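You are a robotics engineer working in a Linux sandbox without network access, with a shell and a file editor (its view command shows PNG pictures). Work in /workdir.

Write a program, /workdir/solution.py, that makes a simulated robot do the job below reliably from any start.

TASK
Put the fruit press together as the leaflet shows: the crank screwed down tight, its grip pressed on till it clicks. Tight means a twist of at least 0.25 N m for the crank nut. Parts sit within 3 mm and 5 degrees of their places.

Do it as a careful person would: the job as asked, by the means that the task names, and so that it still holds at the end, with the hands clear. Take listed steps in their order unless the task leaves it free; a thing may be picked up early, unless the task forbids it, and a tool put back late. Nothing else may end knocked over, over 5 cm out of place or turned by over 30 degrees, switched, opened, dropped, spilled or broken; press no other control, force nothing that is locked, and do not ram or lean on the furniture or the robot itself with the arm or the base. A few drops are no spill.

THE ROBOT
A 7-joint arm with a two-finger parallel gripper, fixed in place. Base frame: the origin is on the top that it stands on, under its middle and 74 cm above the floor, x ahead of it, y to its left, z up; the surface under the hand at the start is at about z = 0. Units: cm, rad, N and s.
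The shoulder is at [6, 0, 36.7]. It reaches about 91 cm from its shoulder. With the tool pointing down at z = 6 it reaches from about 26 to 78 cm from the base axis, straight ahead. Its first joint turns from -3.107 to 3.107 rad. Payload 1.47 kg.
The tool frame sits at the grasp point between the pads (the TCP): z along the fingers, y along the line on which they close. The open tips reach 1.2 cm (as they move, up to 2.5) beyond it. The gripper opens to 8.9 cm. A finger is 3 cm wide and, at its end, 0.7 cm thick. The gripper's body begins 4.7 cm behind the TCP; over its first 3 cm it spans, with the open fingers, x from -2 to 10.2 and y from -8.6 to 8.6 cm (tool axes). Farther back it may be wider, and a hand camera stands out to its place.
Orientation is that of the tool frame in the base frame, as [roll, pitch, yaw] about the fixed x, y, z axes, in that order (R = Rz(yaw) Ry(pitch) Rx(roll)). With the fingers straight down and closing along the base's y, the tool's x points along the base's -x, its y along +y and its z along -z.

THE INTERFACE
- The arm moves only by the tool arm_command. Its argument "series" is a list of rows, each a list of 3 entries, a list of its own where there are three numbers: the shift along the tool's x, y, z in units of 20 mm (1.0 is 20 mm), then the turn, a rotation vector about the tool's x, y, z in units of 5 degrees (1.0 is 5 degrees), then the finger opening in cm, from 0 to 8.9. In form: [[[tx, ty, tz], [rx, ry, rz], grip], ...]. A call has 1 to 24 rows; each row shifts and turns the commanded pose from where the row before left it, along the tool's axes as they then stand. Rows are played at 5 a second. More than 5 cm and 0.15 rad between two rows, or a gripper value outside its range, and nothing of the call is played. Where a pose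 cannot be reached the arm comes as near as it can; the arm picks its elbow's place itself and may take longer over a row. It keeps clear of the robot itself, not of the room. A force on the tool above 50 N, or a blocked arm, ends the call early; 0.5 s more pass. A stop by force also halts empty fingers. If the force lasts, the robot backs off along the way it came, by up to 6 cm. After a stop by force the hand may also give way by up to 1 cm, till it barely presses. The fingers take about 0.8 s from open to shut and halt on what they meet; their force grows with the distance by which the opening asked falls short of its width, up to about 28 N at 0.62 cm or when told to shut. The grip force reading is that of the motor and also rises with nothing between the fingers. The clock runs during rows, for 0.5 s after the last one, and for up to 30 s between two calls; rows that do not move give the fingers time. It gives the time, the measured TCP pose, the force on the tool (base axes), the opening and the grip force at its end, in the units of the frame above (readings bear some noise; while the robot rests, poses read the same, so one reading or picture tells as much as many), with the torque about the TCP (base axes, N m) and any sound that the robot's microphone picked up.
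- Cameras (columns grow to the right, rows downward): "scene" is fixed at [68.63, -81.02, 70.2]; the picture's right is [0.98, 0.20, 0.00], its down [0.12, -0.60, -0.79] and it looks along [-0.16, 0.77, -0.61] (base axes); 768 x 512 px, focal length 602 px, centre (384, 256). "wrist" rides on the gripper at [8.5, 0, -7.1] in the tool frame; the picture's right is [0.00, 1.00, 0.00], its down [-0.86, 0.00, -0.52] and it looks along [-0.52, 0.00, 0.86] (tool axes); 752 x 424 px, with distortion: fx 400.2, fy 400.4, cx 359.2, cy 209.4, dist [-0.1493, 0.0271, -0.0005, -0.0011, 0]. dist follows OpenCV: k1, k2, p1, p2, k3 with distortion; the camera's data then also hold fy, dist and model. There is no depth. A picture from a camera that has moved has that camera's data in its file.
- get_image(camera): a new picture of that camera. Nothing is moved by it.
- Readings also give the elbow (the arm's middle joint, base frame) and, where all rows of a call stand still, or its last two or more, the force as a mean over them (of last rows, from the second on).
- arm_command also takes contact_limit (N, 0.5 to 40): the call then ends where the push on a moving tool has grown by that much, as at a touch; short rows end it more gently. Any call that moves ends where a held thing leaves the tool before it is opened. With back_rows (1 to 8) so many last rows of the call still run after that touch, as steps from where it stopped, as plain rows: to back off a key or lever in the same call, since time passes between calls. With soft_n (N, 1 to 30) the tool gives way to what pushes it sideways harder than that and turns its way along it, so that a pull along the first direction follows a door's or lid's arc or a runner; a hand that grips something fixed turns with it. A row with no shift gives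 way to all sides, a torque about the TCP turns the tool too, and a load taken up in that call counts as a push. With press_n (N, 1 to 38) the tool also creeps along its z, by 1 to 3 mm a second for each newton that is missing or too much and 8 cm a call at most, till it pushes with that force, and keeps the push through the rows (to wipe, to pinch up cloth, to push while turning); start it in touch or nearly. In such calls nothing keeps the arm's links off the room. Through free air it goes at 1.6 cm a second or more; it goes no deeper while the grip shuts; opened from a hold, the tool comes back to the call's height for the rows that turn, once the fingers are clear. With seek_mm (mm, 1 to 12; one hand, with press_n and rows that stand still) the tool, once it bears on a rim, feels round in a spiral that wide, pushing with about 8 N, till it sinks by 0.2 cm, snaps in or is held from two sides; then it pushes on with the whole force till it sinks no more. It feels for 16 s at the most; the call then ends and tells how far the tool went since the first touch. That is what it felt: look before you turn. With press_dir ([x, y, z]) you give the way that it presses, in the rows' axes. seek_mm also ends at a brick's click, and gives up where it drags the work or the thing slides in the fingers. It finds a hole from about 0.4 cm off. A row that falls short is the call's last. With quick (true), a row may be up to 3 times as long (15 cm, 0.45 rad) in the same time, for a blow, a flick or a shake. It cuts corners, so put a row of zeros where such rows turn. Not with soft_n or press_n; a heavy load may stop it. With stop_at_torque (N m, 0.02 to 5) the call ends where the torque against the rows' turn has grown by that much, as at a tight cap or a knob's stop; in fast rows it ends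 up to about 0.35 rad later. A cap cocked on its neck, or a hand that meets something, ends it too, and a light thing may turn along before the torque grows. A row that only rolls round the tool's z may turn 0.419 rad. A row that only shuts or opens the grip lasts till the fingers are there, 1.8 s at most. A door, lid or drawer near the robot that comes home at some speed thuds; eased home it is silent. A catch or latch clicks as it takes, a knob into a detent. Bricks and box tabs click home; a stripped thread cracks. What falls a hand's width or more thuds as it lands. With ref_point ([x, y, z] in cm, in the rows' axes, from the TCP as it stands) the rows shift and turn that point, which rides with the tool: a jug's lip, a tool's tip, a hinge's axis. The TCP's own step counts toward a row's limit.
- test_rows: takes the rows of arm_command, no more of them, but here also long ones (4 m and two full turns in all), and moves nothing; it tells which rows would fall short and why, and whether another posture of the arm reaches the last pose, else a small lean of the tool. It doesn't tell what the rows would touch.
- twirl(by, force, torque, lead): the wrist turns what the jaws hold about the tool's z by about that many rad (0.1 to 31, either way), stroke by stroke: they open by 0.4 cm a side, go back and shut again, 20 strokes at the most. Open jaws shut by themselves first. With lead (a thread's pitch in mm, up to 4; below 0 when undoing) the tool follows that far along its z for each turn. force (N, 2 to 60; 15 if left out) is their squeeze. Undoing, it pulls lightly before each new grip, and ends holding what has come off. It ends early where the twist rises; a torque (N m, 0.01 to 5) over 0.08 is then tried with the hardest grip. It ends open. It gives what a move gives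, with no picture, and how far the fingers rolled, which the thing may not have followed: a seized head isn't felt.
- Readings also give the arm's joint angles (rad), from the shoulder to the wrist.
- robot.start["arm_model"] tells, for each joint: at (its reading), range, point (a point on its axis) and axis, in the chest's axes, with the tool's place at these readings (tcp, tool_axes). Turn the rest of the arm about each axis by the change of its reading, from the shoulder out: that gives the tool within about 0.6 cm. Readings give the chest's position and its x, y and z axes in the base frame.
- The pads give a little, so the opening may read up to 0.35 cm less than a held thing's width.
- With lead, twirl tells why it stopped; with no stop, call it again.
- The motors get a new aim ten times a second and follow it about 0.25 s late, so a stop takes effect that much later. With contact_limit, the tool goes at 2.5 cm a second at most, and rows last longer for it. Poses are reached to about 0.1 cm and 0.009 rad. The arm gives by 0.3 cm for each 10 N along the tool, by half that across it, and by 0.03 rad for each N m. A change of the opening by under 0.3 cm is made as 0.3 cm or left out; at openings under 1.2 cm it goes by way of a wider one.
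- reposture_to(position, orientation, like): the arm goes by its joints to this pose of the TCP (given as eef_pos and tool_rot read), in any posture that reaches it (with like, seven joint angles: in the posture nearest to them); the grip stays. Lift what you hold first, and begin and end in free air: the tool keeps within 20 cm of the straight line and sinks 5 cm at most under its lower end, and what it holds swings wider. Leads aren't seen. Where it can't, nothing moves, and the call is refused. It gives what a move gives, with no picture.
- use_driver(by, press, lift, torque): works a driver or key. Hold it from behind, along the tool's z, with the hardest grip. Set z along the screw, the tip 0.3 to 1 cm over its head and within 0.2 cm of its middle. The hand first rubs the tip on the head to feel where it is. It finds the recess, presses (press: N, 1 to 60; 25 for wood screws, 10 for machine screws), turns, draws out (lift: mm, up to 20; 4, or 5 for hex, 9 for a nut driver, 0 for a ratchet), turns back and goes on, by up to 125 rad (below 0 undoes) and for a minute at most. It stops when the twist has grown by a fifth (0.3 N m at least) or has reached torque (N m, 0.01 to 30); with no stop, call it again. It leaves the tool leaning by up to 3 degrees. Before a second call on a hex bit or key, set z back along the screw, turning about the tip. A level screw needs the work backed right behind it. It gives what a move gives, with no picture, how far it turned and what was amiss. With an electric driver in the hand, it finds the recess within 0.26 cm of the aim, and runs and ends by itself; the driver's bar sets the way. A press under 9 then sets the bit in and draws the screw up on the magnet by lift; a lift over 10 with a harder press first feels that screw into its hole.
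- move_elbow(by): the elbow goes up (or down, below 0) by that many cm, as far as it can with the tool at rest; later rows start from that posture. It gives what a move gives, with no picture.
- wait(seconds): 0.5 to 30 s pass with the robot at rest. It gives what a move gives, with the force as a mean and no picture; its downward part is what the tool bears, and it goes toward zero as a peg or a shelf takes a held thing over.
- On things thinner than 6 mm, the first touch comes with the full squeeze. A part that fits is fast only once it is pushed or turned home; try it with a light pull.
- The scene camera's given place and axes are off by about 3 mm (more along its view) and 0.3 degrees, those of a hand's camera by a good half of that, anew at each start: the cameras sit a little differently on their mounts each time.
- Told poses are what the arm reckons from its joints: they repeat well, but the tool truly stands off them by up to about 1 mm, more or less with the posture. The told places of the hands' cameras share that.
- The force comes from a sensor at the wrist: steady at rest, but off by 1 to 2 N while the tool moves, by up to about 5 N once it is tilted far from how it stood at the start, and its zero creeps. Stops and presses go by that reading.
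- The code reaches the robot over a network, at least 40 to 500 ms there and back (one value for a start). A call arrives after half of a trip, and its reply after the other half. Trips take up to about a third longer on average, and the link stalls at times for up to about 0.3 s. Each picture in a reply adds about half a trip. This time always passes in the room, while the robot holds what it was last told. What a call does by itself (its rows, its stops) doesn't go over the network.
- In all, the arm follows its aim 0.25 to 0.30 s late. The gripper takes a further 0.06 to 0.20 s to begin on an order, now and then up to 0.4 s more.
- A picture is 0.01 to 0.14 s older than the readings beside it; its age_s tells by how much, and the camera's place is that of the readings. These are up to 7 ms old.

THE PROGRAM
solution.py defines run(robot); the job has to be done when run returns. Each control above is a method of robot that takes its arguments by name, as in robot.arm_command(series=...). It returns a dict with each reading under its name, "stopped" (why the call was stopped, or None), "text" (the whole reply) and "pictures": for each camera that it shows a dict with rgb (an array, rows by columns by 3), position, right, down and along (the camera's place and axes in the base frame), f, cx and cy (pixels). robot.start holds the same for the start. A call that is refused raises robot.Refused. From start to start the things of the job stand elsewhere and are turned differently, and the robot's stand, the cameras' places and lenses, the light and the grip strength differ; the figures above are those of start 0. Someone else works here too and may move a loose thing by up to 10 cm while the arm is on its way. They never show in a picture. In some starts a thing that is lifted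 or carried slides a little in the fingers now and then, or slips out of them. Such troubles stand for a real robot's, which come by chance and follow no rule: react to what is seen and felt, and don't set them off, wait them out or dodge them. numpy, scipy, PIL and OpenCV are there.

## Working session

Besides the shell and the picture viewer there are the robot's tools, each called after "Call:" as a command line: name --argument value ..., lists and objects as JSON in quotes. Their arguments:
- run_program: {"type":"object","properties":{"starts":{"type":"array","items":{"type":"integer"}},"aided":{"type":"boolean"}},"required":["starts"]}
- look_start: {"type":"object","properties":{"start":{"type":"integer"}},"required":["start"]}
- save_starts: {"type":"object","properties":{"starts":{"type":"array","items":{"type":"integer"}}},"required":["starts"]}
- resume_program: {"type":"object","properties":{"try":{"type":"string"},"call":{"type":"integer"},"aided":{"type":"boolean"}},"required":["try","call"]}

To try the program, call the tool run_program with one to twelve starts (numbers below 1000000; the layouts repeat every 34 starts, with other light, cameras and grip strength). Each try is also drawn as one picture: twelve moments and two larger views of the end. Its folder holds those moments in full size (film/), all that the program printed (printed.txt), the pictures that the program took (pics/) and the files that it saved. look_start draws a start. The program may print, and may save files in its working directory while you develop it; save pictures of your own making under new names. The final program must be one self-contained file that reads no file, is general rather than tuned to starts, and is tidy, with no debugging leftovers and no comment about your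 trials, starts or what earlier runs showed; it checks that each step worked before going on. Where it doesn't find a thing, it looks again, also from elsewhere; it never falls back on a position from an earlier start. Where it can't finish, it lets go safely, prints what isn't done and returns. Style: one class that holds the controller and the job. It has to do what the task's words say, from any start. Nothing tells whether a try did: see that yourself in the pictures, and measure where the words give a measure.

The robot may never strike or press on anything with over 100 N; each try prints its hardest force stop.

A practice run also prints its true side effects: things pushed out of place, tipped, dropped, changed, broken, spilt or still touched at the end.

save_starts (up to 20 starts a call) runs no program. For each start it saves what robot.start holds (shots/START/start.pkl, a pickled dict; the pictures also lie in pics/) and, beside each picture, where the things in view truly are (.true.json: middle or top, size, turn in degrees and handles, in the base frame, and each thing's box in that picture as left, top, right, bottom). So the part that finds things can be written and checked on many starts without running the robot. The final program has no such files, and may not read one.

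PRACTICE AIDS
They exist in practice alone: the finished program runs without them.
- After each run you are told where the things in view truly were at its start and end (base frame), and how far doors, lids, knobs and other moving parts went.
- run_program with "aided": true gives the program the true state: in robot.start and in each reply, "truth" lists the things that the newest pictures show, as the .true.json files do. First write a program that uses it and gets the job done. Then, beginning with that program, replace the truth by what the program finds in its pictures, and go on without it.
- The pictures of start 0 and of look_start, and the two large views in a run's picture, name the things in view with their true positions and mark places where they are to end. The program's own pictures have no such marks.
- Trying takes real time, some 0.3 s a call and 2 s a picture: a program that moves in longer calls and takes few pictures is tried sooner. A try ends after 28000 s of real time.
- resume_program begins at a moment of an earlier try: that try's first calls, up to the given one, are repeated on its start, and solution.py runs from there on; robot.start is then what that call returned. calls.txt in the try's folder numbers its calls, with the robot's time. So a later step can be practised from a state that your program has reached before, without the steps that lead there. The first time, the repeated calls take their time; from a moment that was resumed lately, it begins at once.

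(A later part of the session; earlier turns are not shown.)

```bash
cd /workdir && cat src/64_planning.py src/66_handling.py
```

```text
    # Planning

    def rate(self, frames, grasps, widths, obstacles):
        """All grasps on a part at all frames: the tool's poses, the openings to come and go with, and the costs,
        which are infinite where the hand has no room."""
        tools = frames[:, None] @ grasps
        costs, openings = unhandiness(tools), np.zeros(tools.shape[:2])
        costs[~within_reach(tools, obstacles)] = np.inf
        for width in np.unique(widths):
            left = np.nonzero((widths == width) & np.isfinite(costs))
            for gap, penalty in ((0, None), (2.2, 0.0), (1.4, 0.3), (0.8, 1.0)):
                if not len(left[0]):
                    break
                room = np.minimum(clearance(finger_balls(width + gap), tools[left], obstacles, 1.0),
                                  clearance(body_balls(width + gap), tools[left], obstacles, 1.5) - 0.2)
                fits = tuple(index[room > 0.04] for index in left)
                if gap:
                    openings[fits] = width + gap
                    costs[fits] += penalty + 0.5 * ramp(room[room > 0.04], 0.3, 0)
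                left = tuple(index[room <= 0.04] for index in left) if gap else fits
        return tools, openings, np.where(openings > 0, costs, np.inf)

    def plan_visit(self, part, frame, tool, opening, obstacles, picking):
        """How to get to a grasp and away again: the empty hand moves along its fingers, the full one straight up
        or down. Gives the posture to begin in and the poses on the way, or None."""
        empty = rough_hand_balls(opening)
        full = np.vstack([empty, balls(apply(inverse(tool) @ frame, part.skin), 0.2)])
        back = tool @ pose(-STAND_OFF * Z)
        over, above = shifted(back, self.headroom(back, empty) * Z), shifted(tool, self.headroom(tool, full) * Z)
        way = np.concatenate([np.linspace(a, b, 6)[1:] for a, b in ((tool, back), (back, over))])
        if clearance(hand_balls(opening), way, obstacles, 1.0).min() < 0.04:
            return None
        if clearance(body_balls(opening), np.linspace(tool, above, 10), obstacles, 1.0).min() < 0.1:
            return None
        joints, costs = self.choose_postures(tool, empty, obstacles, ARM_MARGIN)
        for _ in range(3):
            if not len(joints):
                break
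            legs = follow_all(joints[0], [above]) + follow_all(joints[0], [back, over])
            if (len(legs) == 3 and arm_clearance(np.concatenate(legs), empty, obstacles).min() > ARM_MARGIN
                    and arm_clearance(np.array([legs[0][-1], legs[2][-1]]), full, self.airspace()).min() > 1.0):
                return Record(frame=frame, tool=tool, opening=opening, back=back, cost=costs[0],
                              start=over if picking else above, joints=legs[2 if picking else 0][-1])
            unlike = norm(joints - joints[0]) > 0.7
            joints, costs = joints[unlike], costs[unlike]
        return None

    def best_visit(self, part, frames, rated, obstacles, picking):
        """The cheapest way to use one grasp at any of the frames, or None."""
        tools, openings, costs = rated
        best = None
        for k in np.argsort(costs)[:12]:
            if not np.isfinite(costs[k]) or (best is not None and costs[k] > best.rating + 0.3):
                break
            visit = self.plan_visit(part, frames[k], tools[k], openings[k], obstacles, picking)
            if visit is not None:
                visit.rating, visit.cost = costs[k], costs[k] + 0.5 * visit.cost
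                best = visit if best is None or visit.cost < best.cost else best
        return best

    def grasp_cost(self, thing, frame):
        """The cost of the best of the plain grasps on a thing, were it at a frame."""
        part = PARTS[thing.kind]
        plain = part.costs < 0.8
        frames = frame @ part.likenesses[::1 + len(part.likenesses) // 16]
        costs = self.rate(frames, part.grasps[plain], part.widths[plain], self.obstacles(thing))[2]
        return (part.costs[plain] + costs).min()

    def plan_transfer(self, thing, goals):
        """The cheapest grasp that takes a thing from where it is to one of the goals, or None.
        The more often the thing was tried, the more the choice is left to chance."""
        part, obstacles = PARTS[thing.kind], self.obstacles(thing)
        frames = thing.frame @ part.likenesses
        picks = self.rate(frames, part.grasps, part.widths, obstacles)
        index = np.flatnonzero(np.isfinite(picks[2]).any(0))
        if not len(index) or not len(goals):
            return None
        picks = [column[:, index] for column in picks]
        puts = self.rate(goals, part.grasps[index], part.widths[index], obstacles)
        costs = part.costs[index] + self.random.uniform(0, min(thing.tries, 3), len(index))
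        ratings, best = costs + picks[2].min(0) + puts[2].min(0), None
        for k in np.argsort(ratings)[:25]:
            if not np.isfinite(ratings[k]) or (best is not None and ratings[k] > best.rating + 0.5):
                break
            pick = self.best_visit(part, frames, [column[:, k] for column in picks], obstacles, True)
            put = pick and self.best_visit(part, goals, [column[:, k] for column in puts], obstacles, False)
            if put and (best is None or costs[k] + pick.cost + put.cost < best.cost):
                best = Record(thing=thing, pick=pick, put=put, grasp=index[k], rating=ratings[k],
                              cost=costs[k] + pick.cost + put.cost)
        return best

    def plan_touch(self, thing, points, shift, tilts):
        """How to set the shut fingertips down at one of the points, on or by a thing, and move them on by a shift."""
        choices = grid(range(len(points)), np.arange(0, 2 * np.pi, np.pi / 8), tilts)
        tools = np.array([frame for k, angle, tilt in choices for frame, _, _ in
                          pinch(points[int(k)], PAD_CORNER if tilt else PAD_TIP, -Z, heading(angle), tilt, 0, 0)])
        tools = tools[np.argsort(unhandiness(tools) + np.repeat(choices @ [0.15, 0, 0.02], 2))]
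        hand, rough, obstacles = hand_balls(0), rough_hand_balls(0), self.obstacles(thing)
        tools = tools[within_reach(tools, obstacles) & within_reach(shifted(tools, shift), obstacles)]
        for cloud, offset, things in ((hand[::7], shift, []), (hand, 0.4 * Z, [thing]), (hand, 0 * Z, [])):
            if len(tools):
                tools = tools[clearance(cloud, shifted(tools, offset), obstacles + bulk_of(things), 1.0) > 0.15][:500]
        for tool in tools[:80]:
            back, end = shifted(tool, HOVER * Z) @ pose(-STAND_OFF * Z), shifted(tool, shift)
            start, finish = (shifted(low, self.headroom(low, rough) * Z) for low in (back, end))
            stops = [start, back, shifted(tool, HOVER * Z), tool, end, finish]
            way = np.concatenate([np.linspace(a, b, 10) for a, b in zip(stops, stops[1:])])
            if (clearance(hand, way, obstacles, 1.0).min() < 0.15
                    or clearance(hand, way[:30], bulk_of([thing])).min() < -0.1):
                continue
            for joints in self.choose_postures(tool, rough, obstacles, ARM_MARGIN)[0][:1]:
                legs = follow_all(joints, [back, start]) + follow_all(joints, [end, finish])
                if len(legs) == 4 and arm_clearance(np.concatenate(legs), rough, obstacles).min() > ARM_MARGIN:
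                    return Record(tool=tool, back=back, start=start, joints=legs[1][-1], shift=shift)
        return None

    def beyond_board(self, points):
        """How far points lie outside the board's rim, seen from above."""
        local = apply(inverse(self.board), points)[:, :2]
        return (np.abs(local - np.mean(BOARD_BOX[:2], 1)) - np.ptp(BOARD_BOX[:2], axis=1) / 2).max(1)

    def place_cost(self, thing, shift):
        """How hard it would be to grasp a thing once it has been shifted and has come to lie level there."""
        part, rot = PARTS[thing.kind], thing.frame[:3, :3]
        up = max([*rot.T, *-rot.T], key=lambda axis: axis[2])
        frame = pose(middle(thing) + shift, swing(up, Z) @ rot) @ pose(-part.middle)
        points = apply(frame, part.skin)
        beyond = self.beyond_board(points)
        frame = shifted(frame, (BOARD_TOP * (beyond.min() < 0) - points[:, 2].min()) * Z)
        on_rim = beyond.min() < 0.3 and beyond.max() > 0.5
        over_rim = beyond.max() > 0.5 and self.beyond_board(middle(thing)[None])[0] < 0
        return (min(self.grasp_cost(thing, frame), 8) + 3 * on_rim + 2 * over_rim
                + 2 * max(TABLE_FRONT + 6 - apply(inverse(self.board), points)[:, 1].min(), 0)
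                + 0.2 * max(radius_of(middle(thing) + shift) - 68, 0))

    def slide_shifts(self, thing):
        """Shifts that would bring a thing to where the fingers have room, with their costs: one for each direction.
        None of them takes it toward the end of the arm's reach."""
        part, obstacles = PARTS[thing.kind], self.obstacles(thing)
        points = apply(thing.frame, np.vstack([part.skin, part.core]))
        farthest = max(radius_of(middle(thing)) + 0.3, 77)
        allowed, lengths, options = np.minimum(distances(points, obstacles), 0) - 0.12, np.arange(0.5, 18.1, 0.5), []
        for way in heading(np.arange(16) * np.pi / 8) @ self.board[:3, :3].T:
            stuck = (distances(points + lengths[:, None, None] * way, obstacles) < allowed).any(1)
            stuck |= radius_of(middle(thing) + lengths[:, None] * way) > farthest
            costs = {length: self.place_cost(thing, length * way) + self.place_cost(thing, 0.7 * length * way) / 2
                     + 0.12 * length + 0.8 * self.slides / length + self.random.uniform(0, 0.3 * thing.tries)
                     for length in (1, 2, 3.5, 6, 9, 13, 18) if not stuck[lengths <= length].any()}
            options += [(cost, length * way) for length, cost in costs.items() if cost == min(costs.values())]
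        return options

    def plan_slide(self, thing):
        """How to slide a thing into the open, or None. Drawing it by its top and pushing it from behind are favoured
        in turns, and the more so the more slides have come to nothing."""
        level, tops = np.abs(thing.frame[2, :3]).max() > 0.97, top_points(thing)
        tops = tops[np.argsort(-distances(tops + 2.5 * Z, self.obstacles(thing), 1.8), kind="stable")[:8]]
        options = [(cost + (2 + self.slides) * ((self.slides + level) % 2 == pushing), pushing, shift)
                   for cost, shift in self.slide_shifts(thing) for pushing in (False, True)]
        for _, pushing, shift in sorted(options, key=lambda option: option[0])[:20]:
            points = points_behind(thing, unit(shift)) if pushing else tops
            plan = self.plan_touch(thing, points, shift + pushing * unit(shift), (0, 20, 40, 55, 68))
            if plan:
                plan.pushing = pushing
                return plan
        return None

    def free_spots(self, thing, count=3):
        """Level places with room around them, at a handy distance from the arm."""
        spots = apply(self.board, grid(np.arange(-54, 54.1, 2), np.arange(-22, 20.1, 2), [0]))
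        edge = self.beyond_board(spots)
        spots[:, 2] += BOARD_TOP * (edge < 0)
        size = PARTS[thing.kind].reach
        others = [o for o in self.obstacles(thing)
                  if o.frame[2, 3] + (np.abs(o.frame[2, :3]) @ o.size) > BOARD_TOP + 0.3
                  or o.size.max() < 20]
        room = distances(spots * [1, 1, 0] + 2 * Z, others, 20.0) - size
        costs = (np.abs(radius_of(spots) - 42) / 10) ** 2 + 0.4 * np.maximum(9 - room, 0) + 0.3 * (edge > 0)
        costs[(np.abs(edge) < size + 1.5) | (room < 1.5)] = np.inf
        out = []
        for _ in range(count):
            if np.isfinite(costs.min()):
                out.append(spots[costs.argmin()])
                costs[norm(spots - out[-1]) < 8] = np.inf
        return np.array(out).reshape(-1, 3)

    def resting_places(self, thing):
        """Where a thing can be put for a new grasp, the best first: frames, and how deep it sinks in there."""
        part = PARTS[thing.kind]
        if thing.kind == "stave":
            first_half_open = sum(other.kind == "stave" for other in self.built) < 4
            slots = PAN_SLOTS[:4] if first_half_open else PAN_SLOTS
            goals = stave_seats(np.concatenate([self.board @ RACK_SLOTS, self.pan @ slots]))
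            others = bulk_of(other for other in self.loose + self.built if other is not thing)
            yield goals[clearance(balls(np.vstack([part.skin, part.core]), 0), goals, others) > 0.3], TENON
        spots = pose(self.free_spots(thing))
        for stance in part.stances:
            yield (spots[:, None] @ around(16) @ stance).reshape(-1, 4, 4), 0.0

    # Taking and putting

    def creep(self, goal, limit=4.0, step=0.2):
        """Goes to a pose in short steps and stops at a touch. Tells how far from the pose the tool is left."""
        return 0.0 if self.line(goal, step, contact_limit=limit) else norm(goal[:3, 3] - self.tool[:3, 3])

    def withdraw(self):
        self.line(self.aim @ pose(-STAND_OFF * Z), 1.0, contact_limit=12)

    def sight(self, thing):
        """By how much a thing lies off its known place as the hand sees it now; None if it isn't there."""
        view, before = self.snap(), middle(thing)
        axes = swing(Z, unit(before - view.frame[:3, 3]))
        hold = stiffness(np.array([0.4, 0.4, 0.05]), 0.03, axes)
        frame, (share, found) = self.remeasure(thing, [view], (12, 8, 6, 4, 3, 2, 2), hold)
        if share[0] < 0.2:
            return np.zeros(3)
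        offset = middle(new_thing(thing.kind, frame)) - before
        return offset if found[0] > 0.45 and norm(offset) < 0.7 else None

    def close_on(self, tool, width):
        """Feels its way to a grasp and shuts the fingers. Tells whether they hold something of that width."""
        if (self.creep(tool @ pose(-0.8 * Z), 6.0, 0.45) > 0
                or all(self.creep(tool, step=0.16) > 0.35 for _ in range(2))):
            return False
        if self.stopped:
            self.shift(0.15 * Z)
        self.fingers(width - 0.9)
        return -0.55 < self.width - width < 0.3

    def take(self, plan):
        """Grasps a thing as planned and lifts it. Tells whether it is in the fingers."""
        thing, part, visit = plan.thing, PARTS[plan.thing.kind], plan.pick
        thing.frame = visit.frame
        self.get_clear()
        self.fingers(visit.opening)
        if not (self.travel(visit.joints, visit.start) and self.line(visit.back, 1.5, contact_limit=10)):
            return False
        offset = self.sight(thing)
        if offset is None:
            return False
        if not self.close_on(shifted(visit.tool, offset), part.widths[plan.grasp]):
            self.fingers(visit.opening)
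            self.withdraw()
            return False
        self.forget(thing)
        self.held = Record(kind=thing.kind, in_hand=inverse(part.grasps[plan.grasp]), width=self.width, quality=0.0)
        self.slides, grasped = 0, self.aim
        self.shift(3 * Z, 0.5, contact_limit=15)
        self.get_clear()
        if not self.measure_held() and self.holding() and thing.kind != "stave":
            self.lower_blindly(grasped)
        return self.holding() and self.held.quality > 0

    def holding(self):
        if self.held is not None and self.width < self.opening + 0.25:
            self.lose_held()
        return self.held is not None

    def measure_held(self, view=None):
        """Measures how the held thing sits between the fingers; a later picture counts only if it shows a change.
        The colour counts little, as it changes with the background. Tells whether the thing is there and was found."""
        if not self.holding():
            return False
        held, part, view = self.held, PARTS[self.held.kind], view or self.snap()
        screens = screens_of(self.built)
        centre = pose(view.tool[:3, 3] + view.tool[:3, 2] * (tip_reach(self.width) - 1))
        frame = known = view.tool @ held.in_hand

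        def score(frame):
            return np.mean([support(part.shape, frame, [view], colour, screens)[0, 1]
                            for colour in (None, None, part.colour)])

        best, margin = (score(known), known), 0.05 if held.quality else -0.05
        for spread in (1, 6):
            if spread > 1:
                steps = grid(spaced(-1.5, 1.5, 0.25), [0], spaced(-1, 2, 0.25), [0], spaced(-1.2, 1.2, 0.05), [0])
                steps = (steps.reshape(-1, 2, 3) @ view.tool[:3, :3].T).reshape(-1, 6)
                frames = nudged(centre, steps) @ inverse(centre) @ known
                merit = sum(edge_merit(part.shape, frames, [view], colour, 0.1) for colour in (None, part.colour))
                frame = frames[merit.argmax()]
            hold = stiffness(np.array([0.1 * spread, 0.05, 0.1 * spread]), np.array([0.015, 0.04 * spread, 0.015]),
                             view.tool[:3, :3])
            prior = (frame, about(hold, centre[:3, 3] - frame[:3, 3]))
            for colour in (part.colour, None):
                fitted = fit(part.shape, frame, [view], colour, (10, 8, 6, 4, 3, 2, 2, 1.5), prior, screens)
                if score(fitted) > best[0] + margin:
                    best, margin = (score(fitted), fitted), 0.03
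            if best[0] > 0.78:
                break
            margin = 0.08
        if best[0] > 0.5:
            held.quality, held.in_hand = best[0], inverse(view.tool) @ best[1]
        return best[0] > 0.5

    def plan_put(self, goals):
        """How to bring the held thing to one of the goals, if need be with hardly any room; or None."""
        for squeeze in (0, 0.15):
            obstacles = swollen(self.obstacles(), -squeeze)
            rated = self.rate(goals, inverse(self.held.in_hand)[None], np.array([self.held.width + 0.15]), obstacles)
            visit = self.best_visit(PARTS[self.held.kind], goals, [column[:, 0] for column in rated], obstacles, False)
            if visit:
                return visit
        return None

    def hold_at(self, frame):
        """The tool pose that brings the held thing to a frame."""
        return frame @ inverse(self.held.in_hand)

    def check_over(self, goal):
        """Looks at the held thing and at the goal under it. Gives the goal as the hand sees it, or None."""
        view = self.snap()
        if not self.measure_held(view):
            return None
        offset = self.press_offset(view) if norm((goal - self.pan)[:2, 3]) < 8 else np.zeros(3)
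        if offset is None:
            self.find_press()
            return None
        return shifted(goal, offset * [1, 1, 0])

    def bring_over(self, goals, height):
        """Carries the held thing to a height over the handiest of the goals. Gives that visit, or None."""
        for _ in range(3):
            visit = self.holding() and self.plan_put(goals)
            if not visit or not self.travel(visit.joints, visit.start) or self.check_over(visit.frame) is None:
                return None
            if norm(difference(self.hold_at(visit.frame), visit.tool) * [1, 1, 1, 8, 8, 8]) < 0.8:
                hover = self.hold_at(shifted(visit.frame, height * Z))
                if not (self.line(shifted(hover, 2 * Z), 1.5) and self.line(hover, 0.5, contact_limit=6)):
                    return None
                visit.seat = self.check_over(visit.frame)
                return None if visit.seat is None else visit
        return None

    def let_go(self, opening):
        """Opens the fingers and takes the hand back. The thing is noted as loose, where it is thought to stand."""
        thing = new_thing(self.held.kind, self.tool @ self.held.in_hand)
        self.held = None
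        self.loose.append(thing)
        self.fingers(opening)
        self.withdraw()
        return thing

    def set_down(self, goals, mouth):
        """Sets the held thing down at one of the goals, to be taken again later."""
        visit = self.bring_over(goals, mouth + 0.8)
        if visit is None or (mouth and not self.insert(visit.seat, mouth)):
            return False
        if not mouth:
            self.sink(visit.seat, -0.6, 2.5, 0.08)
        return self.holding() and self.let_go(visit.opening) is not None

    def lower_blindly(self, tool):
        """Lowers a thing that sits in the fingers in an unknown way toward a pose till it touches, and lets go."""
        self.creep(tool, 3.0, 0.3)
        self.lose_held()
        self.fingers(self.width + 2.5)
        self.withdraw()

    def lay_down(self):
        """Gets rid of the held thing at a free spot."""
        height = 20 + 2 * PARTS[self.held.kind].reach
        spots = pose(self.free_spots(self.held) + height * Z)
        tools = (spots[:, None] @ around(8) @ turned(np.pi, 0)).reshape(-1, 4, 4)
        for tool in tools[np.argsort(unhandiness(tools))]:
            if self.holding() and self.go(tool):
                self.lower_blindly(shifted(tool, (2 - height) * Z) if self.shift(-14 * Z) else self.aim)

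    def put_aside(self):
        """Empties the hand."""
        if self.holding() and self.get_clear() and self.measure_held():
            for places, mouth in self.resting_places(self.held):
                if len(places) and self.set_down(places, mouth) or not self.holding():
                    return
        if self.holding():
            self.lay_down()

    def height_over(self, frame):
        return (self.tool @ self.held.in_hand)[2, 3] - frame[2, 3]

    def sink(self, seat, height, limit, step):
        """Lowers the held thing straight down to a height over its seat, or till it is held back."""
        if self.holding():
            self.creep(shifted(self.aim, (height + seat[2, 3] - (self.aim @ self.held.in_hand)[2, 3]) * Z), limit, step)
        return self.holding()

    def give_way(self, force, moment):
        """Presses on a little, then shifts and turns the held thing the way its seat pushes it.
        Force and moment are the readings without that push."""
        in_hand, skin = self.held.in_hand, PARTS[self.held.kind].skin
        self.shift(-0.2 * Z)
        self.rest()
        frame = self.aim @ in_hand
        foot = pose(np.append(frame[:2, 3], apply(frame, skin)[:, 2].min()))
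        push = self.force - force
        twist = self.moment - moment - np.cross(foot[:3, 3] - self.tool[:3, 3], push) / 100
        step = np.concatenate([np.clip(0.04 * push, -0.15, 0.15) * [1, 1, 0] + 0.2 * Z,
                               np.clip(0.08 * twist, -0.025, 0.025)])
        self.line(nudged(foot, step) @ inverse(foot) @ self.aim)

    def insert(self, seat, mouth, enough=0.15):
        """Lowers the held thing into its seat, which it meets at the mouth's height.
        Tells whether it got down to the height that is enough."""
        self.line(self.hold_at(shifted(seat, (mouth + 0.35) * Z)), 0.5)
        self.rest()
        force, moment, sought = self.force, self.moment, False
        self.sink(seat, max(mouth - 0.8, -0.3), 3.0, 0.1)
        for attempt in range(9):
            if not self.holding() or self.height_over(seat) < enough + 0.04 * attempt:
                return self.holding()
            depth = mouth - self.height_over(seat)
            if self.stopped and not sought and depth < min(0.15 + 0.25 * attempt, 0.9):
                self.rest(seek_mm=4, **self.downward(6))
                sought = True
            elif self.stopped and attempt:
                if depth < 0.4:
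                    return False
                self.give_way(force, moment)
            if self.holding() and self.height_over(seat) > 1.2 and mouth - self.height_over(seat) > 0.6:
                self.sink(seat, 0.8, 7.0, 0.4)
            if self.holding() and self.height_over(seat) > enough:
                self.sink(seat, max(self.height_over(seat) - 1.3, -0.35), 7.0 + attempt, 0.12)
        return False

    # Pushing with the fingertips

    def hover(self, plan):
        """Brings the shut fingers to just over where they are to be set down. Tells whether they got there."""
        self.get_clear()
        self.fingers(0)
        return (self.travel(plan.joints, plan.start) and self.line(plan.back, 1.5, contact_limit=8)
                and self.line(shifted(plan.tool, HOVER * Z), 0.6, contact_limit=6))

    def touch(self, plan):
        """Sets the shut fingers down on a thing. Gives the force read just before, or None if they met nothing."""
        if self.hover(plan):
            self.rest()
            free = self.force
            if 0 < self.creep(shifted(plan.tool, -0.8 * Z), 3.0, 0.12) < 2.0:
                return free
        return None

    def draw(self, plan):
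        """Presses lightly on a thing and draws it along. Gives how far it should have gone."""
        free = self.touch(plan)
        if free is None:
            return np.zeros(3)
        press = self.downward(float(np.clip(4 + free[2], 1.5, 9)))
        self.rest(**press)
        self.shift(plan.shift, 0.5, contact_limit=14, **press)
        return self.tool[:3, 3] - plan.tool[:3, 3]

    def push(self, plan):
        """Pushes a thing along from behind. Gives how far it should have gone."""
        if not self.hover(plan) or self.creep(plan.tool, 3.0, 0.15) > 0.3:
            return np.zeros(3)
        if self.stopped:
            self.shift(0.15 * Z)
        self.shift(plan.shift, 0.4, contact_limit=8)
        self.shift(-0.6 * unit(plan.shift))
        return self.tool[:3, 3] - plan.tool[:3, 3]

    def slide(self, thing):
        """Slides a thing into the open. Tells whether that could be tried."""
        plan = apply(thing.frame, PARTS[thing.kind].skin)[:, 2].max() < 9 and self.plan_slide(thing)
        if plan:
            self.slides += 1
            thing.frame = shifted(thing.frame, (self.push if plan.pushing else self.draw)(plan) * [1, 1, 0])
            self.shift(HOVER * Z, 0.7, contact_limit=8)
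        return bool(plan)

    def press_on(self, thing, point, most):
        """Presses straight down on a thing, harder and harder till it clicks, and gives way to the sides."""
        plan, quiet = self.plan_touch(thing, [point], np.zeros(3), (0, 15)), not self.clicked
        free = self.touch(plan) if plan else None
        if free is not None:
            for force in [*spaced(5, most, 3.5), most, most]:
                aside = np.clip(0.013 * (self.force - free), -0.08, 0.08) * [1, 1, 0]
                if not self.play([shifted(self.aim, aside)] * 7, **self.downward(force)) or (quiet and self.clicked):
                    break
            self.line(shifted(self.aim, 3 * Z), 0.6)
```

```bash
cd /workdir && cat src/70_job.py src/63_finding.py
```

```text
    # Putting the parts on

    def covered(self, thing):
        """Whether another loose thing lies on it."""
        rising = apply(thing.frame, PARTS[thing.kind].core) + np.arange(0.6, 3.1, 0.3)[:, None, None] * Z
        return distances(rising, bulk_of(other for other in self.loose if other is not thing)).min() < 0

    def candidates(self, kind):
        """The loose things of a kind, those that are easiest to take first."""
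        def effort(thing):
            standing = abs(thing.frame[2, 2]) > 0.9
            return (3 * self.covered(thing) - 2 * thing.quality - 0.2 * middle(thing)[2] + 1.5 * thing.tries
                    + (0 if standing else 0.5 * min(self.grasp_cost(thing, thing.frame), 5)))

        things = [thing for thing in self.loose if thing.kind == kind]
        return sorted(things, key=effort) if len(things) > 1 else things

    def choose(self, kind, wanted=None):
        """Takes a close look at the most promising part of a kind. Gives the things of that kind seen there."""
        things = self.candidates(kind)
        if self.missing(kind) > (self.unseen.get(kind, 0) if things and things[0].tries < 4 else 0):
            self.search(kind)
            things = self.candidates(kind)
        if not things:
            return []
        first = wanted or things[0]
        centre = middle(first)
        self.inspect(centre, 14 if first.tries else 12, 25, 2 if first.quality > 0.75 and not first.tries else 3)
        self.unseen[kind] = min(self.missing(kind), self.unseen.get(kind, 0))
        sure = []
        for thing in self.candidates(kind):
            if norm(middle(thing) - centre) < (2 if wanted else 9):
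                if thing.quality > 0.6 or thing.tries > 1:
                    sure.append(thing)
                else:
                    thing.tries += 1
        return [thing for thing in sure if not self.covered(thing)] or sure

    def blocker(self, kind, seat):
        """A loose thing that lies in a part's seat or over it, or None."""
        way = shifted(seat + np.zeros((24, 1, 1)), np.arange(24)[:, None] * 0.7 * Z)
        cloud = balls(np.vstack([PARTS[kind].skin, PARTS[kind].core]), 0)
        return next((thing for thing in self.loose if clearance(cloud, way, bulk_of([thing])).min() < 0.05), None)

    def move_away(self, thing):
        """Takes a thing to a place where it is easier to grasp. Tells whether that could be tried."""
        for places, mouth in self.resting_places(thing):
            plan = self.plan_transfer(thing, places)
            if plan:
                thing.tries += 1
                if self.take(plan):
                    self.set_down(places, mouth)
                return True
        return False

    def fetch(self, things, goals):
        """Takes one of the things in a grasp that fits one of the goals. If there is none, it moves something so
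        that a later try can."""
        graspable = [thing for thing in things if thing.tries % 3 < 2]
        for thing in graspable:
            plan = self.plan_transfer(thing, goals)
            if plan:
                thing.tries += 1
                return self.take(plan)
        if things and not any(self.move_away(thing) for thing in graspable):
            for thing in things:
                thing.tries += 1
            neighbours = [other for other in self.loose if 0 < norm(middle(other) - middle(things[0])) < 9]
            if not any(self.slide(thing) for thing in things):
                any(self.move_away(other) or self.slide(other) for other in neighbours)
        return False

    def sits(self, thing, seat):
        """Whether a thing lies as it does in its seat."""
        lean = angle_between(thing.frame[:3, 2] * np.sign(thing.frame[2, 2] * seat[2, 2]), seat[:3, 2])
        return norm(middle(thing) - middle(new_thing(thing.kind, seat))) < 0.28 and lean < 4.5 * DEG

    def seen_in(self, thing, seat, views):
        """Whether the pictures show a thing in its seat. The thing keeps the frame that they show."""
        thing.frame = seat
        frame, (share, found) = self.remeasure(thing, views, (8, 6, 4, 3, 2, 2, 1.5), stiffness(0.3, 0.05))
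        thing.frame, thing.quality = frame, share @ found / (share.sum() + 1e-6)
        return share.sum() > 0.2 and thing.quality > 0.5 and self.sits(thing, seat)

    def accept(self, thing, seat):
        self.forget(thing)
        thing.frame = seat
        self.built.append(thing)
        return True

    def confirm(self, thing, seat):
        """Looks whether a thing that was let go is in its seat, and presses it down if it stands too high."""
        if self.seen_in(thing, seat, [self.snap()]):
            return self.accept(thing, seat)
        for _ in range(3):
            if self.seen_in(thing, seat, self.look(middle(thing), 25, 2)):
                return self.accept(thing, seat)
            offset = middle(thing) - middle(new_thing(thing.kind, seat))
            if thing.quality < 0.5 or norm(offset[:2]) > 0.4 or offset[2] < 0.15:
                break
            self.press_on(thing, max(top_points(thing), key=lambda point: point[2]), 10)
        return False

    def put_in(self, seats, mouth):
        """Puts the held part into its seat and lets go. Tells whether it is then seen there."""
        for _ in range(3):
            visit = self.bring_over(self.pan @ seats, mouth + 0.8)
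            if visit and (self.insert(visit.seat, mouth)
                          or self.holding() and self.height_over(visit.seat) < mouth - 0.9):
                return self.confirm(self.let_go(visit.opening), visit.frame)
        return False

    def fit_part(self, kind, seats, mouth, put=None, tries=14):
        """Brings a part to its seat; the seats are the frames, in the pan's axes, at which it sits there."""
        for _ in range(tries):
            blocker = self.blocker(kind, self.pan @ seats[0])
            things = self.choose(blocker.kind, blocker) if blocker else self.choose(kind)
            if things and things[0].kind != kind:
                self.fetch(things, seats[:0])
            elif things and put is None and self.sits(things[0], self.pan @ seats[0]):
                return self.accept(things[0], self.pan @ seats[0])
            elif blocker or not self.blocker(kind, self.pan @ seats[0]):
                if self.fetch(things, self.pan @ seats) and (put or self.put_in)(seats, mouth):
                    return True
            self.put_aside()
        return False

    def fit_staves(self, slots):
        """Stands a stave in each of the slots, first in those on the arm's side, which leave the hand least room."""
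        slots = sorted(slots, key=lambda slot: radius_of((self.pan @ slot)[:3, 3]))
        for _ in range(4):
            seats = [stave_seats(slot[None]) for slot in slots]
            seats = [s for s in seats if not any(self.sits(thing, self.pan @ s[0]) for thing in self.built)]
            if not seats:
                return True
            if sum(self.fit_part("stave", s, TENON) for s in seats) == 0:
                return False
            self.review()
        return False

    def review(self):
        """Looks over the press and gives up parts that are no longer in their seats. Tells whether all are."""
        views, gone = self.look(self.on_press(12), 30, 3), []
        for thing in self.built:
            share, found = self.remeasure(thing, views, (4, 3, 2, 2), stiffness(0.08, 0.02))[1]
            gone += [thing] * bool(share.sum() > 0.8 and share @ found < 0.35 * share.sum())
        for thing in gone:
            self.give_up(thing)
        return not gone

    def part(self, kind):
        """The part of a kind that is on the press, or None."""
        return next((thing for thing in self.built if thing.kind == kind), None)

    def fit_round_part(self, kind, height, mouth_height):
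        return self.part(kind) or self.fit_part(kind, pose(height * Z) @ around(24), mouth_height - height)

    def fit_ring(self):
        """Puts the ring on the staves; any stave that comes out meanwhile is put back first."""
        for _ in range(4):
            if self.fit_staves(PAN_SLOTS) and self.fit_part("ring", pose(RING_SEAT * Z) @ around(8), TENON, tries=4):
                return True
            self.review()
        return False

    # Keeping track of the parts

    def missing(self, kind):
        return PARTS[kind].count - sum(thing.kind == kind for thing in self.loose + self.built + [self.held] if thing)

    def remeasure(self, thing, views, windows=(6, 4, 3, 2, 2, 1.5), hold=stiffness(0.5, 0.15), start=None):
        """Fits a known thing to new pictures. Gives its frame and, per picture, how much is in sight and found."""
        part, start = PARTS[thing.kind], thing.frame if start is None else start
        screens = screens_of(other for other in self.loose + self.built if other is not thing)
        prior = (start, about(hold, start[:3, :3] @ part.middle))
        frame = fit(part.shape, start, views, part.colour, windows, prior, screens)
        return frame, support(part.shape, frame, views, part.colour, screens).T

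    def doubtful(self, kind):
        """The loose things of a kind that have never been seen well, the worst first."""
        return sorted((thing for thing in self.loose if thing.kind == kind and not thing.sure),
                      key=lambda thing: thing.quality)

    def refit(self, thing, views):
        """Measures a loose thing anew, from several poses about its known one if it doesn't match well at once."""
        part, best = PARTS[thing.kind], None
        steps = self.random.normal(0, 1, (12, 6)) * np.repeat([0.3, 0.25], 3) * (np.arange(12) > 0)[:, None]
        for step in steps:
            start = nudged(thing.frame @ pose(part.middle), step) @ pose(-part.middle)
            frame, (share, found) = self.remeasure(thing, views, start=start)
            score = share @ found / (share.sum() + 0.1)
            if share.sum() > 0.8 and (best is None or score > best[0] + 0.03):
                best = score, frame
            if best is None or not 0.35 < best[0] < 0.85:
                break
        if best:
            thing.quality, thing.frame = best
            thing.sure |= thing.quality > SURE
        return best is not None

    def take_stock(self, centre, radius, views):
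        """Measures the loose things near a point anew, gives up those that are gone and looks for missing ones."""
        for thing in [thing for thing in self.loose if norm(middle(thing) - centre) < radius]:
            if self.refit(thing, views) and thing.quality < 0.55:
                self.give_up(thing)
        for thing in sorted(self.loose, key=lambda thing: thing.quality):
            others = bulk_of(other for other in self.loose if other is not thing)
            if overlap(PARTS[thing.kind], thing.frame, others) > 0.3:
                self.forget(thing)
        low, high = np.append(centre[:2] - radius, 0.2), np.append(centre[:2] + radius, min(centre[2] + 15, 28))
        for kind in PARTS:
            wanted = self.missing(kind) + len(self.doubtful(kind))
            if wanted > 0:
                self.loose += detect(kind, views, low, high, self.room + swollen(STAND, 1.0), self.loose + self.built,
                                     wanted, self.random)
                for thing in self.doubtful(kind)[:max(-self.missing(kind), 0)]:
                    self.forget(thing)

    def forget(self, thing):
        self.loose = [other for other in self.loose if other is not thing]
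        self.built = [other for other in self.built if other is not thing]

    def give_up(self, thing):
        """Forgets a thing that isn't where it was. If it had been seen well, the search for it will begin there."""
        self.forget(thing)
        if thing.sure:
            self.last_seen[thing.kind] = middle(thing)

    def inspect(self, centre, radius, distance, count):
        views = self.look(centre, distance, count)
        if len(views) > 1:
            self.take_stock(centre, radius, views)

    def survey(self):
        self.inspect(self.on_board(28, 2, 2), 27, 38, 3)
        self.inspect(self.on_board(-2, 17, 3), 15, 32, 3)
        self.inspect(self.on_board(-26, 4, 2), 29, 38, 4)
        self.unseen = {kind: self.missing(kind) for kind in PARTS}
        return True

    def search(self, kind):
        """Looks over the table, from where a kind of part was last seen outward, till one more turns up."""
        start = self.last_seen.get(kind, self.on_board(-28 if kind in ("stave", "washer", "grip") else 28, 4, 2))
        centres = apply(self.board, grid(np.arange(-54, 55, 18), (-26, -8, 10, 28), [2]))
        centres = centres[(distances(centres + 6 * Z, self.room[1:]) > 0) & (radius_of(centres) < 88)]
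        for centre in [start, *centres[np.argsort(norm(centres - start))]]:
            known = list(self.loose)
            self.inspect(centre, 17, 31, 3)
            finds = [thing for thing in self.loose if thing.kind == kind and not among(thing, known)]
            for thing in finds:
                if thing.quality < 0.75:
                    self.inspect(middle(thing), 9, 24, 3)
            if any(among(thing, self.loose) for thing in finds) or not (self.missing(kind) or self.doubtful(kind)):
                break
        self.unseen[kind] = self.missing(kind)

    # Keeping track of the press, which stands loose on the board

    def press_shape(self):
        return joined([(PAN, PAN.solids, np.eye(4))]
                      + [(PARTS[thing.kind].shape, PARTS[thing.kind].screens, inverse(self.pan) @ thing.frame)
                         for thing in self.built])

    def fit_press(self, model, frame, views, hold):
        """Fits the press to pictures. Gives its frame, how much of it is in sight and the share of that found."""
        for view in views:
            view.screens = [view.hand] + screens_of(self.loose)
            view.screens += [(PARTS[self.held.kind].screens, view.tool @ self.held.in_hand)] if self.held else []
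        frame = fit(model, frame, views, None, (10, 8, 6, 4, 3, 2, 2), (frame, hold))
        share, found = support(model, frame, views, slack=2.5).T
        return frame, share.sum(), share @ found / (share.sum() + 1e-6)

    def press_offset(self, view):
        """By how much the press stands off its known place as the hand sees it now; None if it isn't there."""
        frame, share, found = self.fit_press(self.press_shape(), self.pan, [view], stiffness(0.15, 0.002))
        offset = frame[:3, 3] - self.pan[:3, 3]
        if share > 0.15 and (found < 0.35 or norm(offset) > 0.5):
            return None
        return offset * (share > 0.08 and found > 0.5)

    def find_press(self):
        """Measures anew where the press stands."""
        views, model = self.look(self.on_press(8), 34, 3), self.press_shape()
        frames = nudged(self.pan, grid(spaced(-11, 11, 0.6), spaced(-11, 11, 0.6), [0], [0], [0],
                                       spaced(-0.3, 0.3, 0.1)))
        frames = [self.pan, *frames[np.argsort(-edge_merit(model, frames, views, None, 0.4))[:4]]]
        hold = stiffness(np.array([1, 1, 0.001]), np.array([1e-4, 1e-4, 0.1]))
        frame, _, found = max((self.fit_press(model, frame, views, hold) for frame in frames),
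                              key=lambda result: result[2])
        if found > 0.45:
            in_pan = [thing for thing in self.loose if norm((middle(thing) - self.pan[:3, 3])[:2]) < 9]
            for thing in self.built + in_pan:
                thing.frame = frame @ inverse(self.pan) @ thing.frame
            self.pan = frame
            self.furnish()
```

```bash
cd /workdir && cat dev/spy.py dev/all.py; awk '$2>1300 && $2<1760' runs/041_start136/calls.txt | awk '{printf "%s:%s:%s ",$1,int($2),substr($4,1,3)}' | fold -w 220; ls runs/041_start136/film; ls runs/041_start136/pics | sed -n '1,8p'; cat runs/041_start136/pics/$(ls runs/041_start136/pics | grep json | sed -n 5p) | head -c 900
```

```text
import pickle,time,os,functools
np.set_printoptions(precision=2,suppress=True,linewidth=200)
_print=print; _log=open('log.txt','w',buffering=1)
def log(*a): _print(*a,file=_log)
class Spy:
    def __init__(s,r): s.r=r; s.start=r.start; s.Refused=r.Refused; s.n=0; s.truth=None; s.pics=0; s.clock=0; s.joints=np.array(r.start['joint angles'])
    def __getattr__(s,n):
        f=getattr(s.r,n)
        def g(**k):
            s.n+=1
            try: out=f(**k)
            except s.r.Refused as e: s.n-=1; log("   REFUSED" if n!='reposture_to' else '   refused',s.n,n,str(e)[:22],s.joints,k.get('like') and np.array(k['like'])); raise
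            s.clock=out.get('clock',s.clock); s.joints=np.array(out.get('joint angles',s.joints))
            if out.get('truth'): s.truth=out['truth']
            if n=='get_image': s.pics+=1
            if out.get('stopped') or 'out of reach' in out.get('text','') or 'heard' in out.get('text','') or 'press_n' in k or 'soft_n' in k or n=='twirl' or 'sound' in out.get('text','').lower():
                extra=[l[:110] for l in out['text'].split('\n') if not l.startswith(('clock','eef_pos','tool_rot','wrist_force','moment','gripper_width','grasp_force','joint','elbow','chest','mean force','stopped','truth','stops so far','joints allow'))]
                if not('contact_limit' in k and 'changed by as much' in str(out.get('stopped'))) or extra: log('   call',s.n,n,{a:b for a,b in k.items() if a in('contact_limit','press_n','soft_n','seek_mm','stop_at_torque','by')},'F',np.array(out['wrist_force']),'M',np.array(out['moment']),'w',out['gripper_width'],'|',str(out.get('stopped'))[:90],'|',extra[:3])
            if n=='reposture_to':
                d=np.abs(np.array(out['joint angles'])-k['like']).max()
                if d>.3 and abs(k['like'][1])>.1: log('   posture off',s.n,np.array(k['like']),np.array(out['joint angles']))
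            return out
        return g
def brief(x,b):
    if isinstance(x,Record):
        if hasattr(x,'pick'): return 'plan(%s g%d w%.1f c%.1f tilt %.0f/%.0f open %.1f/%.1f)'%(x.thing.kind,x.grasp,PARTS[x.thing.kind].widths[x.grasp],x.cost,angle_between(x.pick.tool[:3,2],-Z)/DEG,angle_between(x.put.tool[:3,2],-Z)/DEG,x.pick.opening,x.put.opening)
        if hasattr(x,'kind') and hasattr(x,'frame'): return '%s%s t%.0f q%.2f'%(x.kind,apply(inverse(b.board),middle(x)[None])[0],angle_between(x.frame[:3,2],Z)/DEG,getattr(x,'quality',0))
        if hasattr(x,'shift'): return 'touch(%s tilt %.0f shift %s)'%('PUSH' if getattr(x,'pushing',0) else '',angle_between(x.tool[:3,2],-Z)/DEG,x.shift@b.board[:3,:3])
        if hasattr(x,'back'): return 'visit(tilt %.0f open %.1f)'%(angle_between(x.tool[:3,2],-Z)/DEG,x.opening)
        return 'rec'
    if isinstance(x,np.ndarray): return str(x) if x.size<7 else 'arr'
    if isinstance(x,(list,tuple)): return '[%d]'%len(x)
    return '%.2f'%x if isinstance(x,float) else str(x)
_depth=[0]
def trace(name,after=None):
    f=getattr(PressBuilder,name)
    @functools.wraps(f)
    def g(b,*a,**k):
        t=time.process_time(); n=b.robot.n; old=b.held and b.held.in_hand; _depth[0]+=1
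        try: out=f(b,*a,**k)
        finally: _depth[0]-=1
        log(' '*_depth[0]+'%s(%s) -> %s [calls %d-%d pic %d cpu %.0f]'%(name,', '.join(brief(x,b) for x in a),brief(out,b),n+1,b.robot.n,b.robot.pics,time.process_time()-t),after(b,old) if after else '')
        return out
    setattr(PressBuilder,name,g)
def held_info(b,old):
    if b.held is None: return 'nothing held'
    d=difference(b.held.in_hand,old) if old is not None else np.zeros(6)
    return 'q%.2f w%.2f moved %s %s'%(getattr(b.held,'quality',0),b.width,d[:3],d[3:]/DEG)
def where(b,old):
    if b.held is None: return ''
    f=inverse(b.board)@b.tool@b.held.in_hand
    return 'at %s F %s'%(f[:3,3],b.force)
def stock(b,old): return '' if not hasattr(b,'_stock') else b._stock
def save_state(b,tag):
    pickle.dump({k:v for k,v in b.__dict__.items() if k!='robot'},open('state_%s_%d.pkl'%(tag,b.robot.n),'wb'))
def load_state(robot,path):
    import glob
    b=PressBuilder.__new__(PressBuilder); b.__dict__.update(pickle.load(open(glob.glob(path)[0],'rb'))); b.robot=Spy(robot)
    if not hasattr(b,'pan'):
        b.pan=b.board; b.last_seen={}; b.furnish()
        for t in b.loose+b.built: t.tries=0
    for t in b.loose+b.built: t.sure=getattr(t,'sure',True)
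    b.unseen=getattr(b,'unseen',{}); b.slides=getattr(b,'slides',0); b.refused=getattr(b,'refused',[]); b.furnish(); b.clicked=getattr(b,'clicked',False); b.note(robot.start); b.aim=b.tool
    return b
def forces(b,old): return 'F %s M %s q7 %.2f'%(b.force,b.moment,b.joints[6])
for _n in ('take','plan_transfer','bring_over','let_go','set_down','lay_down','inspect','search','fit_part','put_aside','sight','close_on','slide','plan_slide','push','draw','touch','press_on','find_press','review','start_thread','confirm','push_round','tighten','screw_down','put_grip'): trace(_n)
trace('measure_held',held_info); trace('sink',where); trace('insert',where); trace('give_way',where)
_seen=PressBuilder.seen_in
def seen_in(b,thing,seat,views):
    o=_seen(b,thing,seat,views); d=difference(inverse(seat)@thing.frame,np.eye(4)); log(' '*_depth[0],'seen_in',o,len(views),d[:3],d[3:]/DEG,'q%.2f'%thing.quality); return o
PressBuilder.seen_in=seen_in
_fp=PressBuilder.fit_press
def fit_press(b,*a):
    o=_fp(b,*a); log(' '*_depth[0],'press',(inverse(b.board)@o[0])[:3,3]-(inverse(b.board)@b.pan)[:3,3],'share %.2f found %.2f'%o[1:]); return o
PressBuilder.fit_press=fit_press
_mc=PressBuilder.measure_crank
def measure_crank(b,nut,views):
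    o=_mc(b,nut,views); f=inverse(b.pan)@nut.frame; log(' '*_depth[0],'crank',o,len(views),f[:3,3],'yaw %.0f'%(np.arctan2(f[1,0],f[0,0])/DEG),'call',b.robot.n); return o
PressBuilder.measure_crank=measure_crank
_travel=PressBuilder.travel
def travel(b,*a):
    o=_travel(b,*a)
    if not o: log(' '*_depth[0],'TRAVEL FAILED',b.robot.n,b.joints,a[0],b.stopped[:50])
    return o
PressBuilder.travel=travel
_creep=PressBuilder.creep
def creep(b,goal,*a,**k):
    o=_creep(b,goal,*a,**k)
    if o>0 and b.held is None and b.opening>0: log(' '*_depth[0],'creep stop left %.2f at'%o,(inverse(b.board)@b.tool)[:3,3],'call',b.robot.n,b.force,b.stopped[:150])
    return o
PressBuilder.creep=creep
_tighten=PressBuilder.tighten
def tighten(b,nut):
    ms=[]; note=b.note
    def n(r): note(r); ms.append(b.moment[2])
    b.note=n
    try: return _tighten(b,nut)
    finally: del b.note; log('   twists',np.array(ms)-ms[0])
PressBuilder.tighten=tighten
import traceback,warnings
warnings.showwarning=lambda m,c,f,l,*a,**k: log('WARNING',m,l)
_attempt=PressBuilder.attempt
def attempt(b,step):
    b.step=getattr(b,'step',-1)+1; save_state(b,'s%d'%b.step); log('=== STEP',b.step,'call',b.robot.n,'clock',b.robot.clock)
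    def logged():
        try: return step()
        except Exception: log('CRASH',traceback.format_exc()); raise
    return _attempt(b,logged)
PressBuilder.attempt=attempt
_choose=PressBuilder.choose
def choose(b,kind,*a):
    save_state(b,'c_'+kind); return _choose(b,kind,*a)
PressBuilder.choose=choose
def finish(b):
    b.build(); save_state(b,'end'); log('END',b.robot.n,b.robot.clock,[t.kind for t in b.built])
def run(robot): finish(PressBuilder(Spy(robot)))
def go_on(robot,path):
    b=load_state(robot,'/workdir/runs/'+path); k=b.step-(1 if '/state_s' in path else 0); first=b.step; b.step-=1
    steps=PressBuilder.steps; PressBuilder.steps=lambda s: steps(s)[first:]
    finish(b)
764:1300:arm 765:1301:arm 766:1303:arm 767:1303:get 768:1306:arm 769:1307:arm 770:1309:arm 771:1317:arm 772:1321:arm 773:1323:arm 774:1324:arm 775:1324:get 776:1327:arm 777:1328:arm 778:1331:arm 779:1338:arm 780:1342:arm
 781:1343:arm 782:1345:arm 783:1345:get 784:1348:arm 785:1349:arm 786:1351:arm 787:1360:arm 788:1364:arm 789:1365:arm 790:1367:arm 791:1367:get 792:1370:arm 793:1371:arm 794:1373:arm 795:1379:arm 796:1383:arm 797:1385:ar
m 798:1386:arm 799:1386:get 800:1389:arm 801:1390:arm 802:1393:arm 803:1400:arm 804:1404:arm 805:1405:arm 806:1407:arm 807:1407:get 808:1410:arm 809:1411:arm 810:1413:arm 811:1420:arm 812:1424:arm 813:1425:arm 814:1427:a
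rm 815:1427:get 816:1430:arm 817:1431:arm 818:1433:arm 819:1440:arm 820:1441:arm 821:1443:arm 822:1443:get 823:1444:arm 824:1445:arm 825:1447:arm 826:1449:arm 827:1450:arm 828:1451:arm 829:1452:arm 830:1453:arm 831:1455:
arm 832:1456:arm 833:1457:arm 834:1458:arm 835:1460:arm 836:1461:arm 837:1462:arm 838:1463:arm 839:1465:arm 840:1466:arm 841:1467:arm 842:1468:arm 843:1470:arm 844:1471:arm 845:1472:arm 846:1473:arm 847:1475:arm 848:1476
:arm 849:1477:arm 850:1478:arm 851:1480:arm 852:1481:arm 853:1482:arm 854:1483:arm 855:1484:arm 856:1486:arm 857:1487:arm 858:1488:arm 859:1489:arm 860:1491:arm 861:1493:arm 862:1494:rep 863:1495:rep 864:1496:get 865:149
7:rep 866:1499:rep 867:1501:rep 868:1501:get 869:1503:rep 870:1503:get 871:1505:rep 872:1506:rep 873:1508:rep 874:1508:get 875:1510:rep 876:1510:get 877:1512:rep 878:1512:get 879:1515:arm 880:1517:rep 881:1519:rep 882:15
21:rep 883:1522:rep 884:1524:rep 885:1528:arm 886:1528:get 887:1531:arm 888:1533:arm 889:1535:arm 890:1537:arm 891:1538:arm 892:1538:get 893:1540:rep 894:1541:rep 895:1543:rep 896:1544:rep 897:1545:rep 898:1547:rep 899:1
549:rep 900:1549:get 901:1551:arm 902:1553:arm 903:1553:get 904:1557:arm 905:1558:arm 906:1560:arm 907:1562:arm 908:1564:rep 909:1564:get 910:1566:rep 911:1567:rep 912:1569:rep 913:1569:get 914:1571:rep 915:1571:get 916:
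1573:rep 917:1575:rep 918:1577:rep 919:1577:get 920:1580:arm 921:1581:rep 922:1583:rep 923:1585:rep 924:1590:arm 925:1590:get 926:1593:arm 927:1595:arm 928:1597:arm 929:1599:arm 930:1600:arm 931:1600:get 932:1602:rep 933
:1604:rep 934:1605:rep 935:1607:rep 936:1607:get 937:1608:arm 938:1610:arm 939:1610:get 940:1611:arm 941:1613:arm 942:1614:arm 943:1615:arm 944:1616:arm 945:1617:arm 946:1618:arm 947:1620:arm 948:1620:arm 949:1621:arm 95
0:1623:arm 951:1624:arm 952:1625:arm 953:1626:arm 954:1627:arm 955:1628:arm 956:1630:arm 957:1631:arm 958:1631:arm 959:1635:arm 960:1638:arm 961:1639:arm 962:1642:arm 963:1644:rep 964:1645:rep 965:1646:rep 966:1647:get 9
67:1648:rep 968:1650:rep 969:1652:rep 970:1652:get 971:1654:rep 972:1654:get 973:1656:rep 974:1657:rep 975:1659:rep 976:1659:get 977:1661:rep 978:1661:get 979:1663:rep 980:1665:rep 981:1667:rep 982:1667:get 983:1669:rep 
984:1669:get 985:1671:rep 986:1673:rep 987:1675:rep 988:1675:get 989:1676:rep 990:1678:rep 991:1678:get 992:1681:rep 993:1683:rep 994:1685:rep 995:1686:rep 996:1686:get 997:1687:rep 998:1689:rep 999:1691:rep 1000:1692:re
p 1001:1694:rep 1002:1694:get 1003:1695:rep 1004:1696:rep 1005:1698:rep 1006:1700:rep 1007:1701:rep 1008:1702:get 1009:1704:rep 1010:1706:rep 1011:1708:rep 1012:1708:get 1013:1710:rep 1014:1712:rep 1015:1714:rep 1016:171
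6:rep 1017:1718:rep 1018:1718:get 1019:1720:rep 1020:1722:rep 1021:1724:rep 1022:1726:rep 1023:1726:get 1024:1729:rep 1025:1731:rep 1026:1732:rep 1027:1732:get 1028:1734:rep 1029:1736:rep 1030:1736:get 1031:1738:rep 1032
:1740:rep 1033:1740:get 1034:1743:rep 1035:1744:rep 1036:1746:rep 1037:1746:get 1038:1748:rep 1039:1750:rep 1040:1751:rep 1041:1751:get 1042:1753:rep 1043:1755:rep 1044:1756:rep 1045:1757:get 1046:1759:rep 00_0s.png
01_96s.png
02_288s.png
03_751s.png
04_1143s.png
05_1735s.png
06_2495s.png
07_3067s.png
08_3769s.png
09_4877s.png
10_5991s.png
11_7209s.png
000_scene.json
000_scene.png
000_wrist.json
000_wrist.png
006_wrist.json
006_wrist.png
007_scene.json
007_scene.png
{"position": [42.62, 17.68, 34.87], "right": [1.0, -0.0024, 0.0015], "down": [-0.0028, -0.8022, 0.597], "along": [-0.0002, -0.5971, -0.8022], "f": 400.2, "cx": 359.2, "cy": 209.4, "fy": 400.4, "dist": [-0.1493, 0.0271, -0.0005, -0.0011, 0], "model": "radial", "age_s": 0.026}
```

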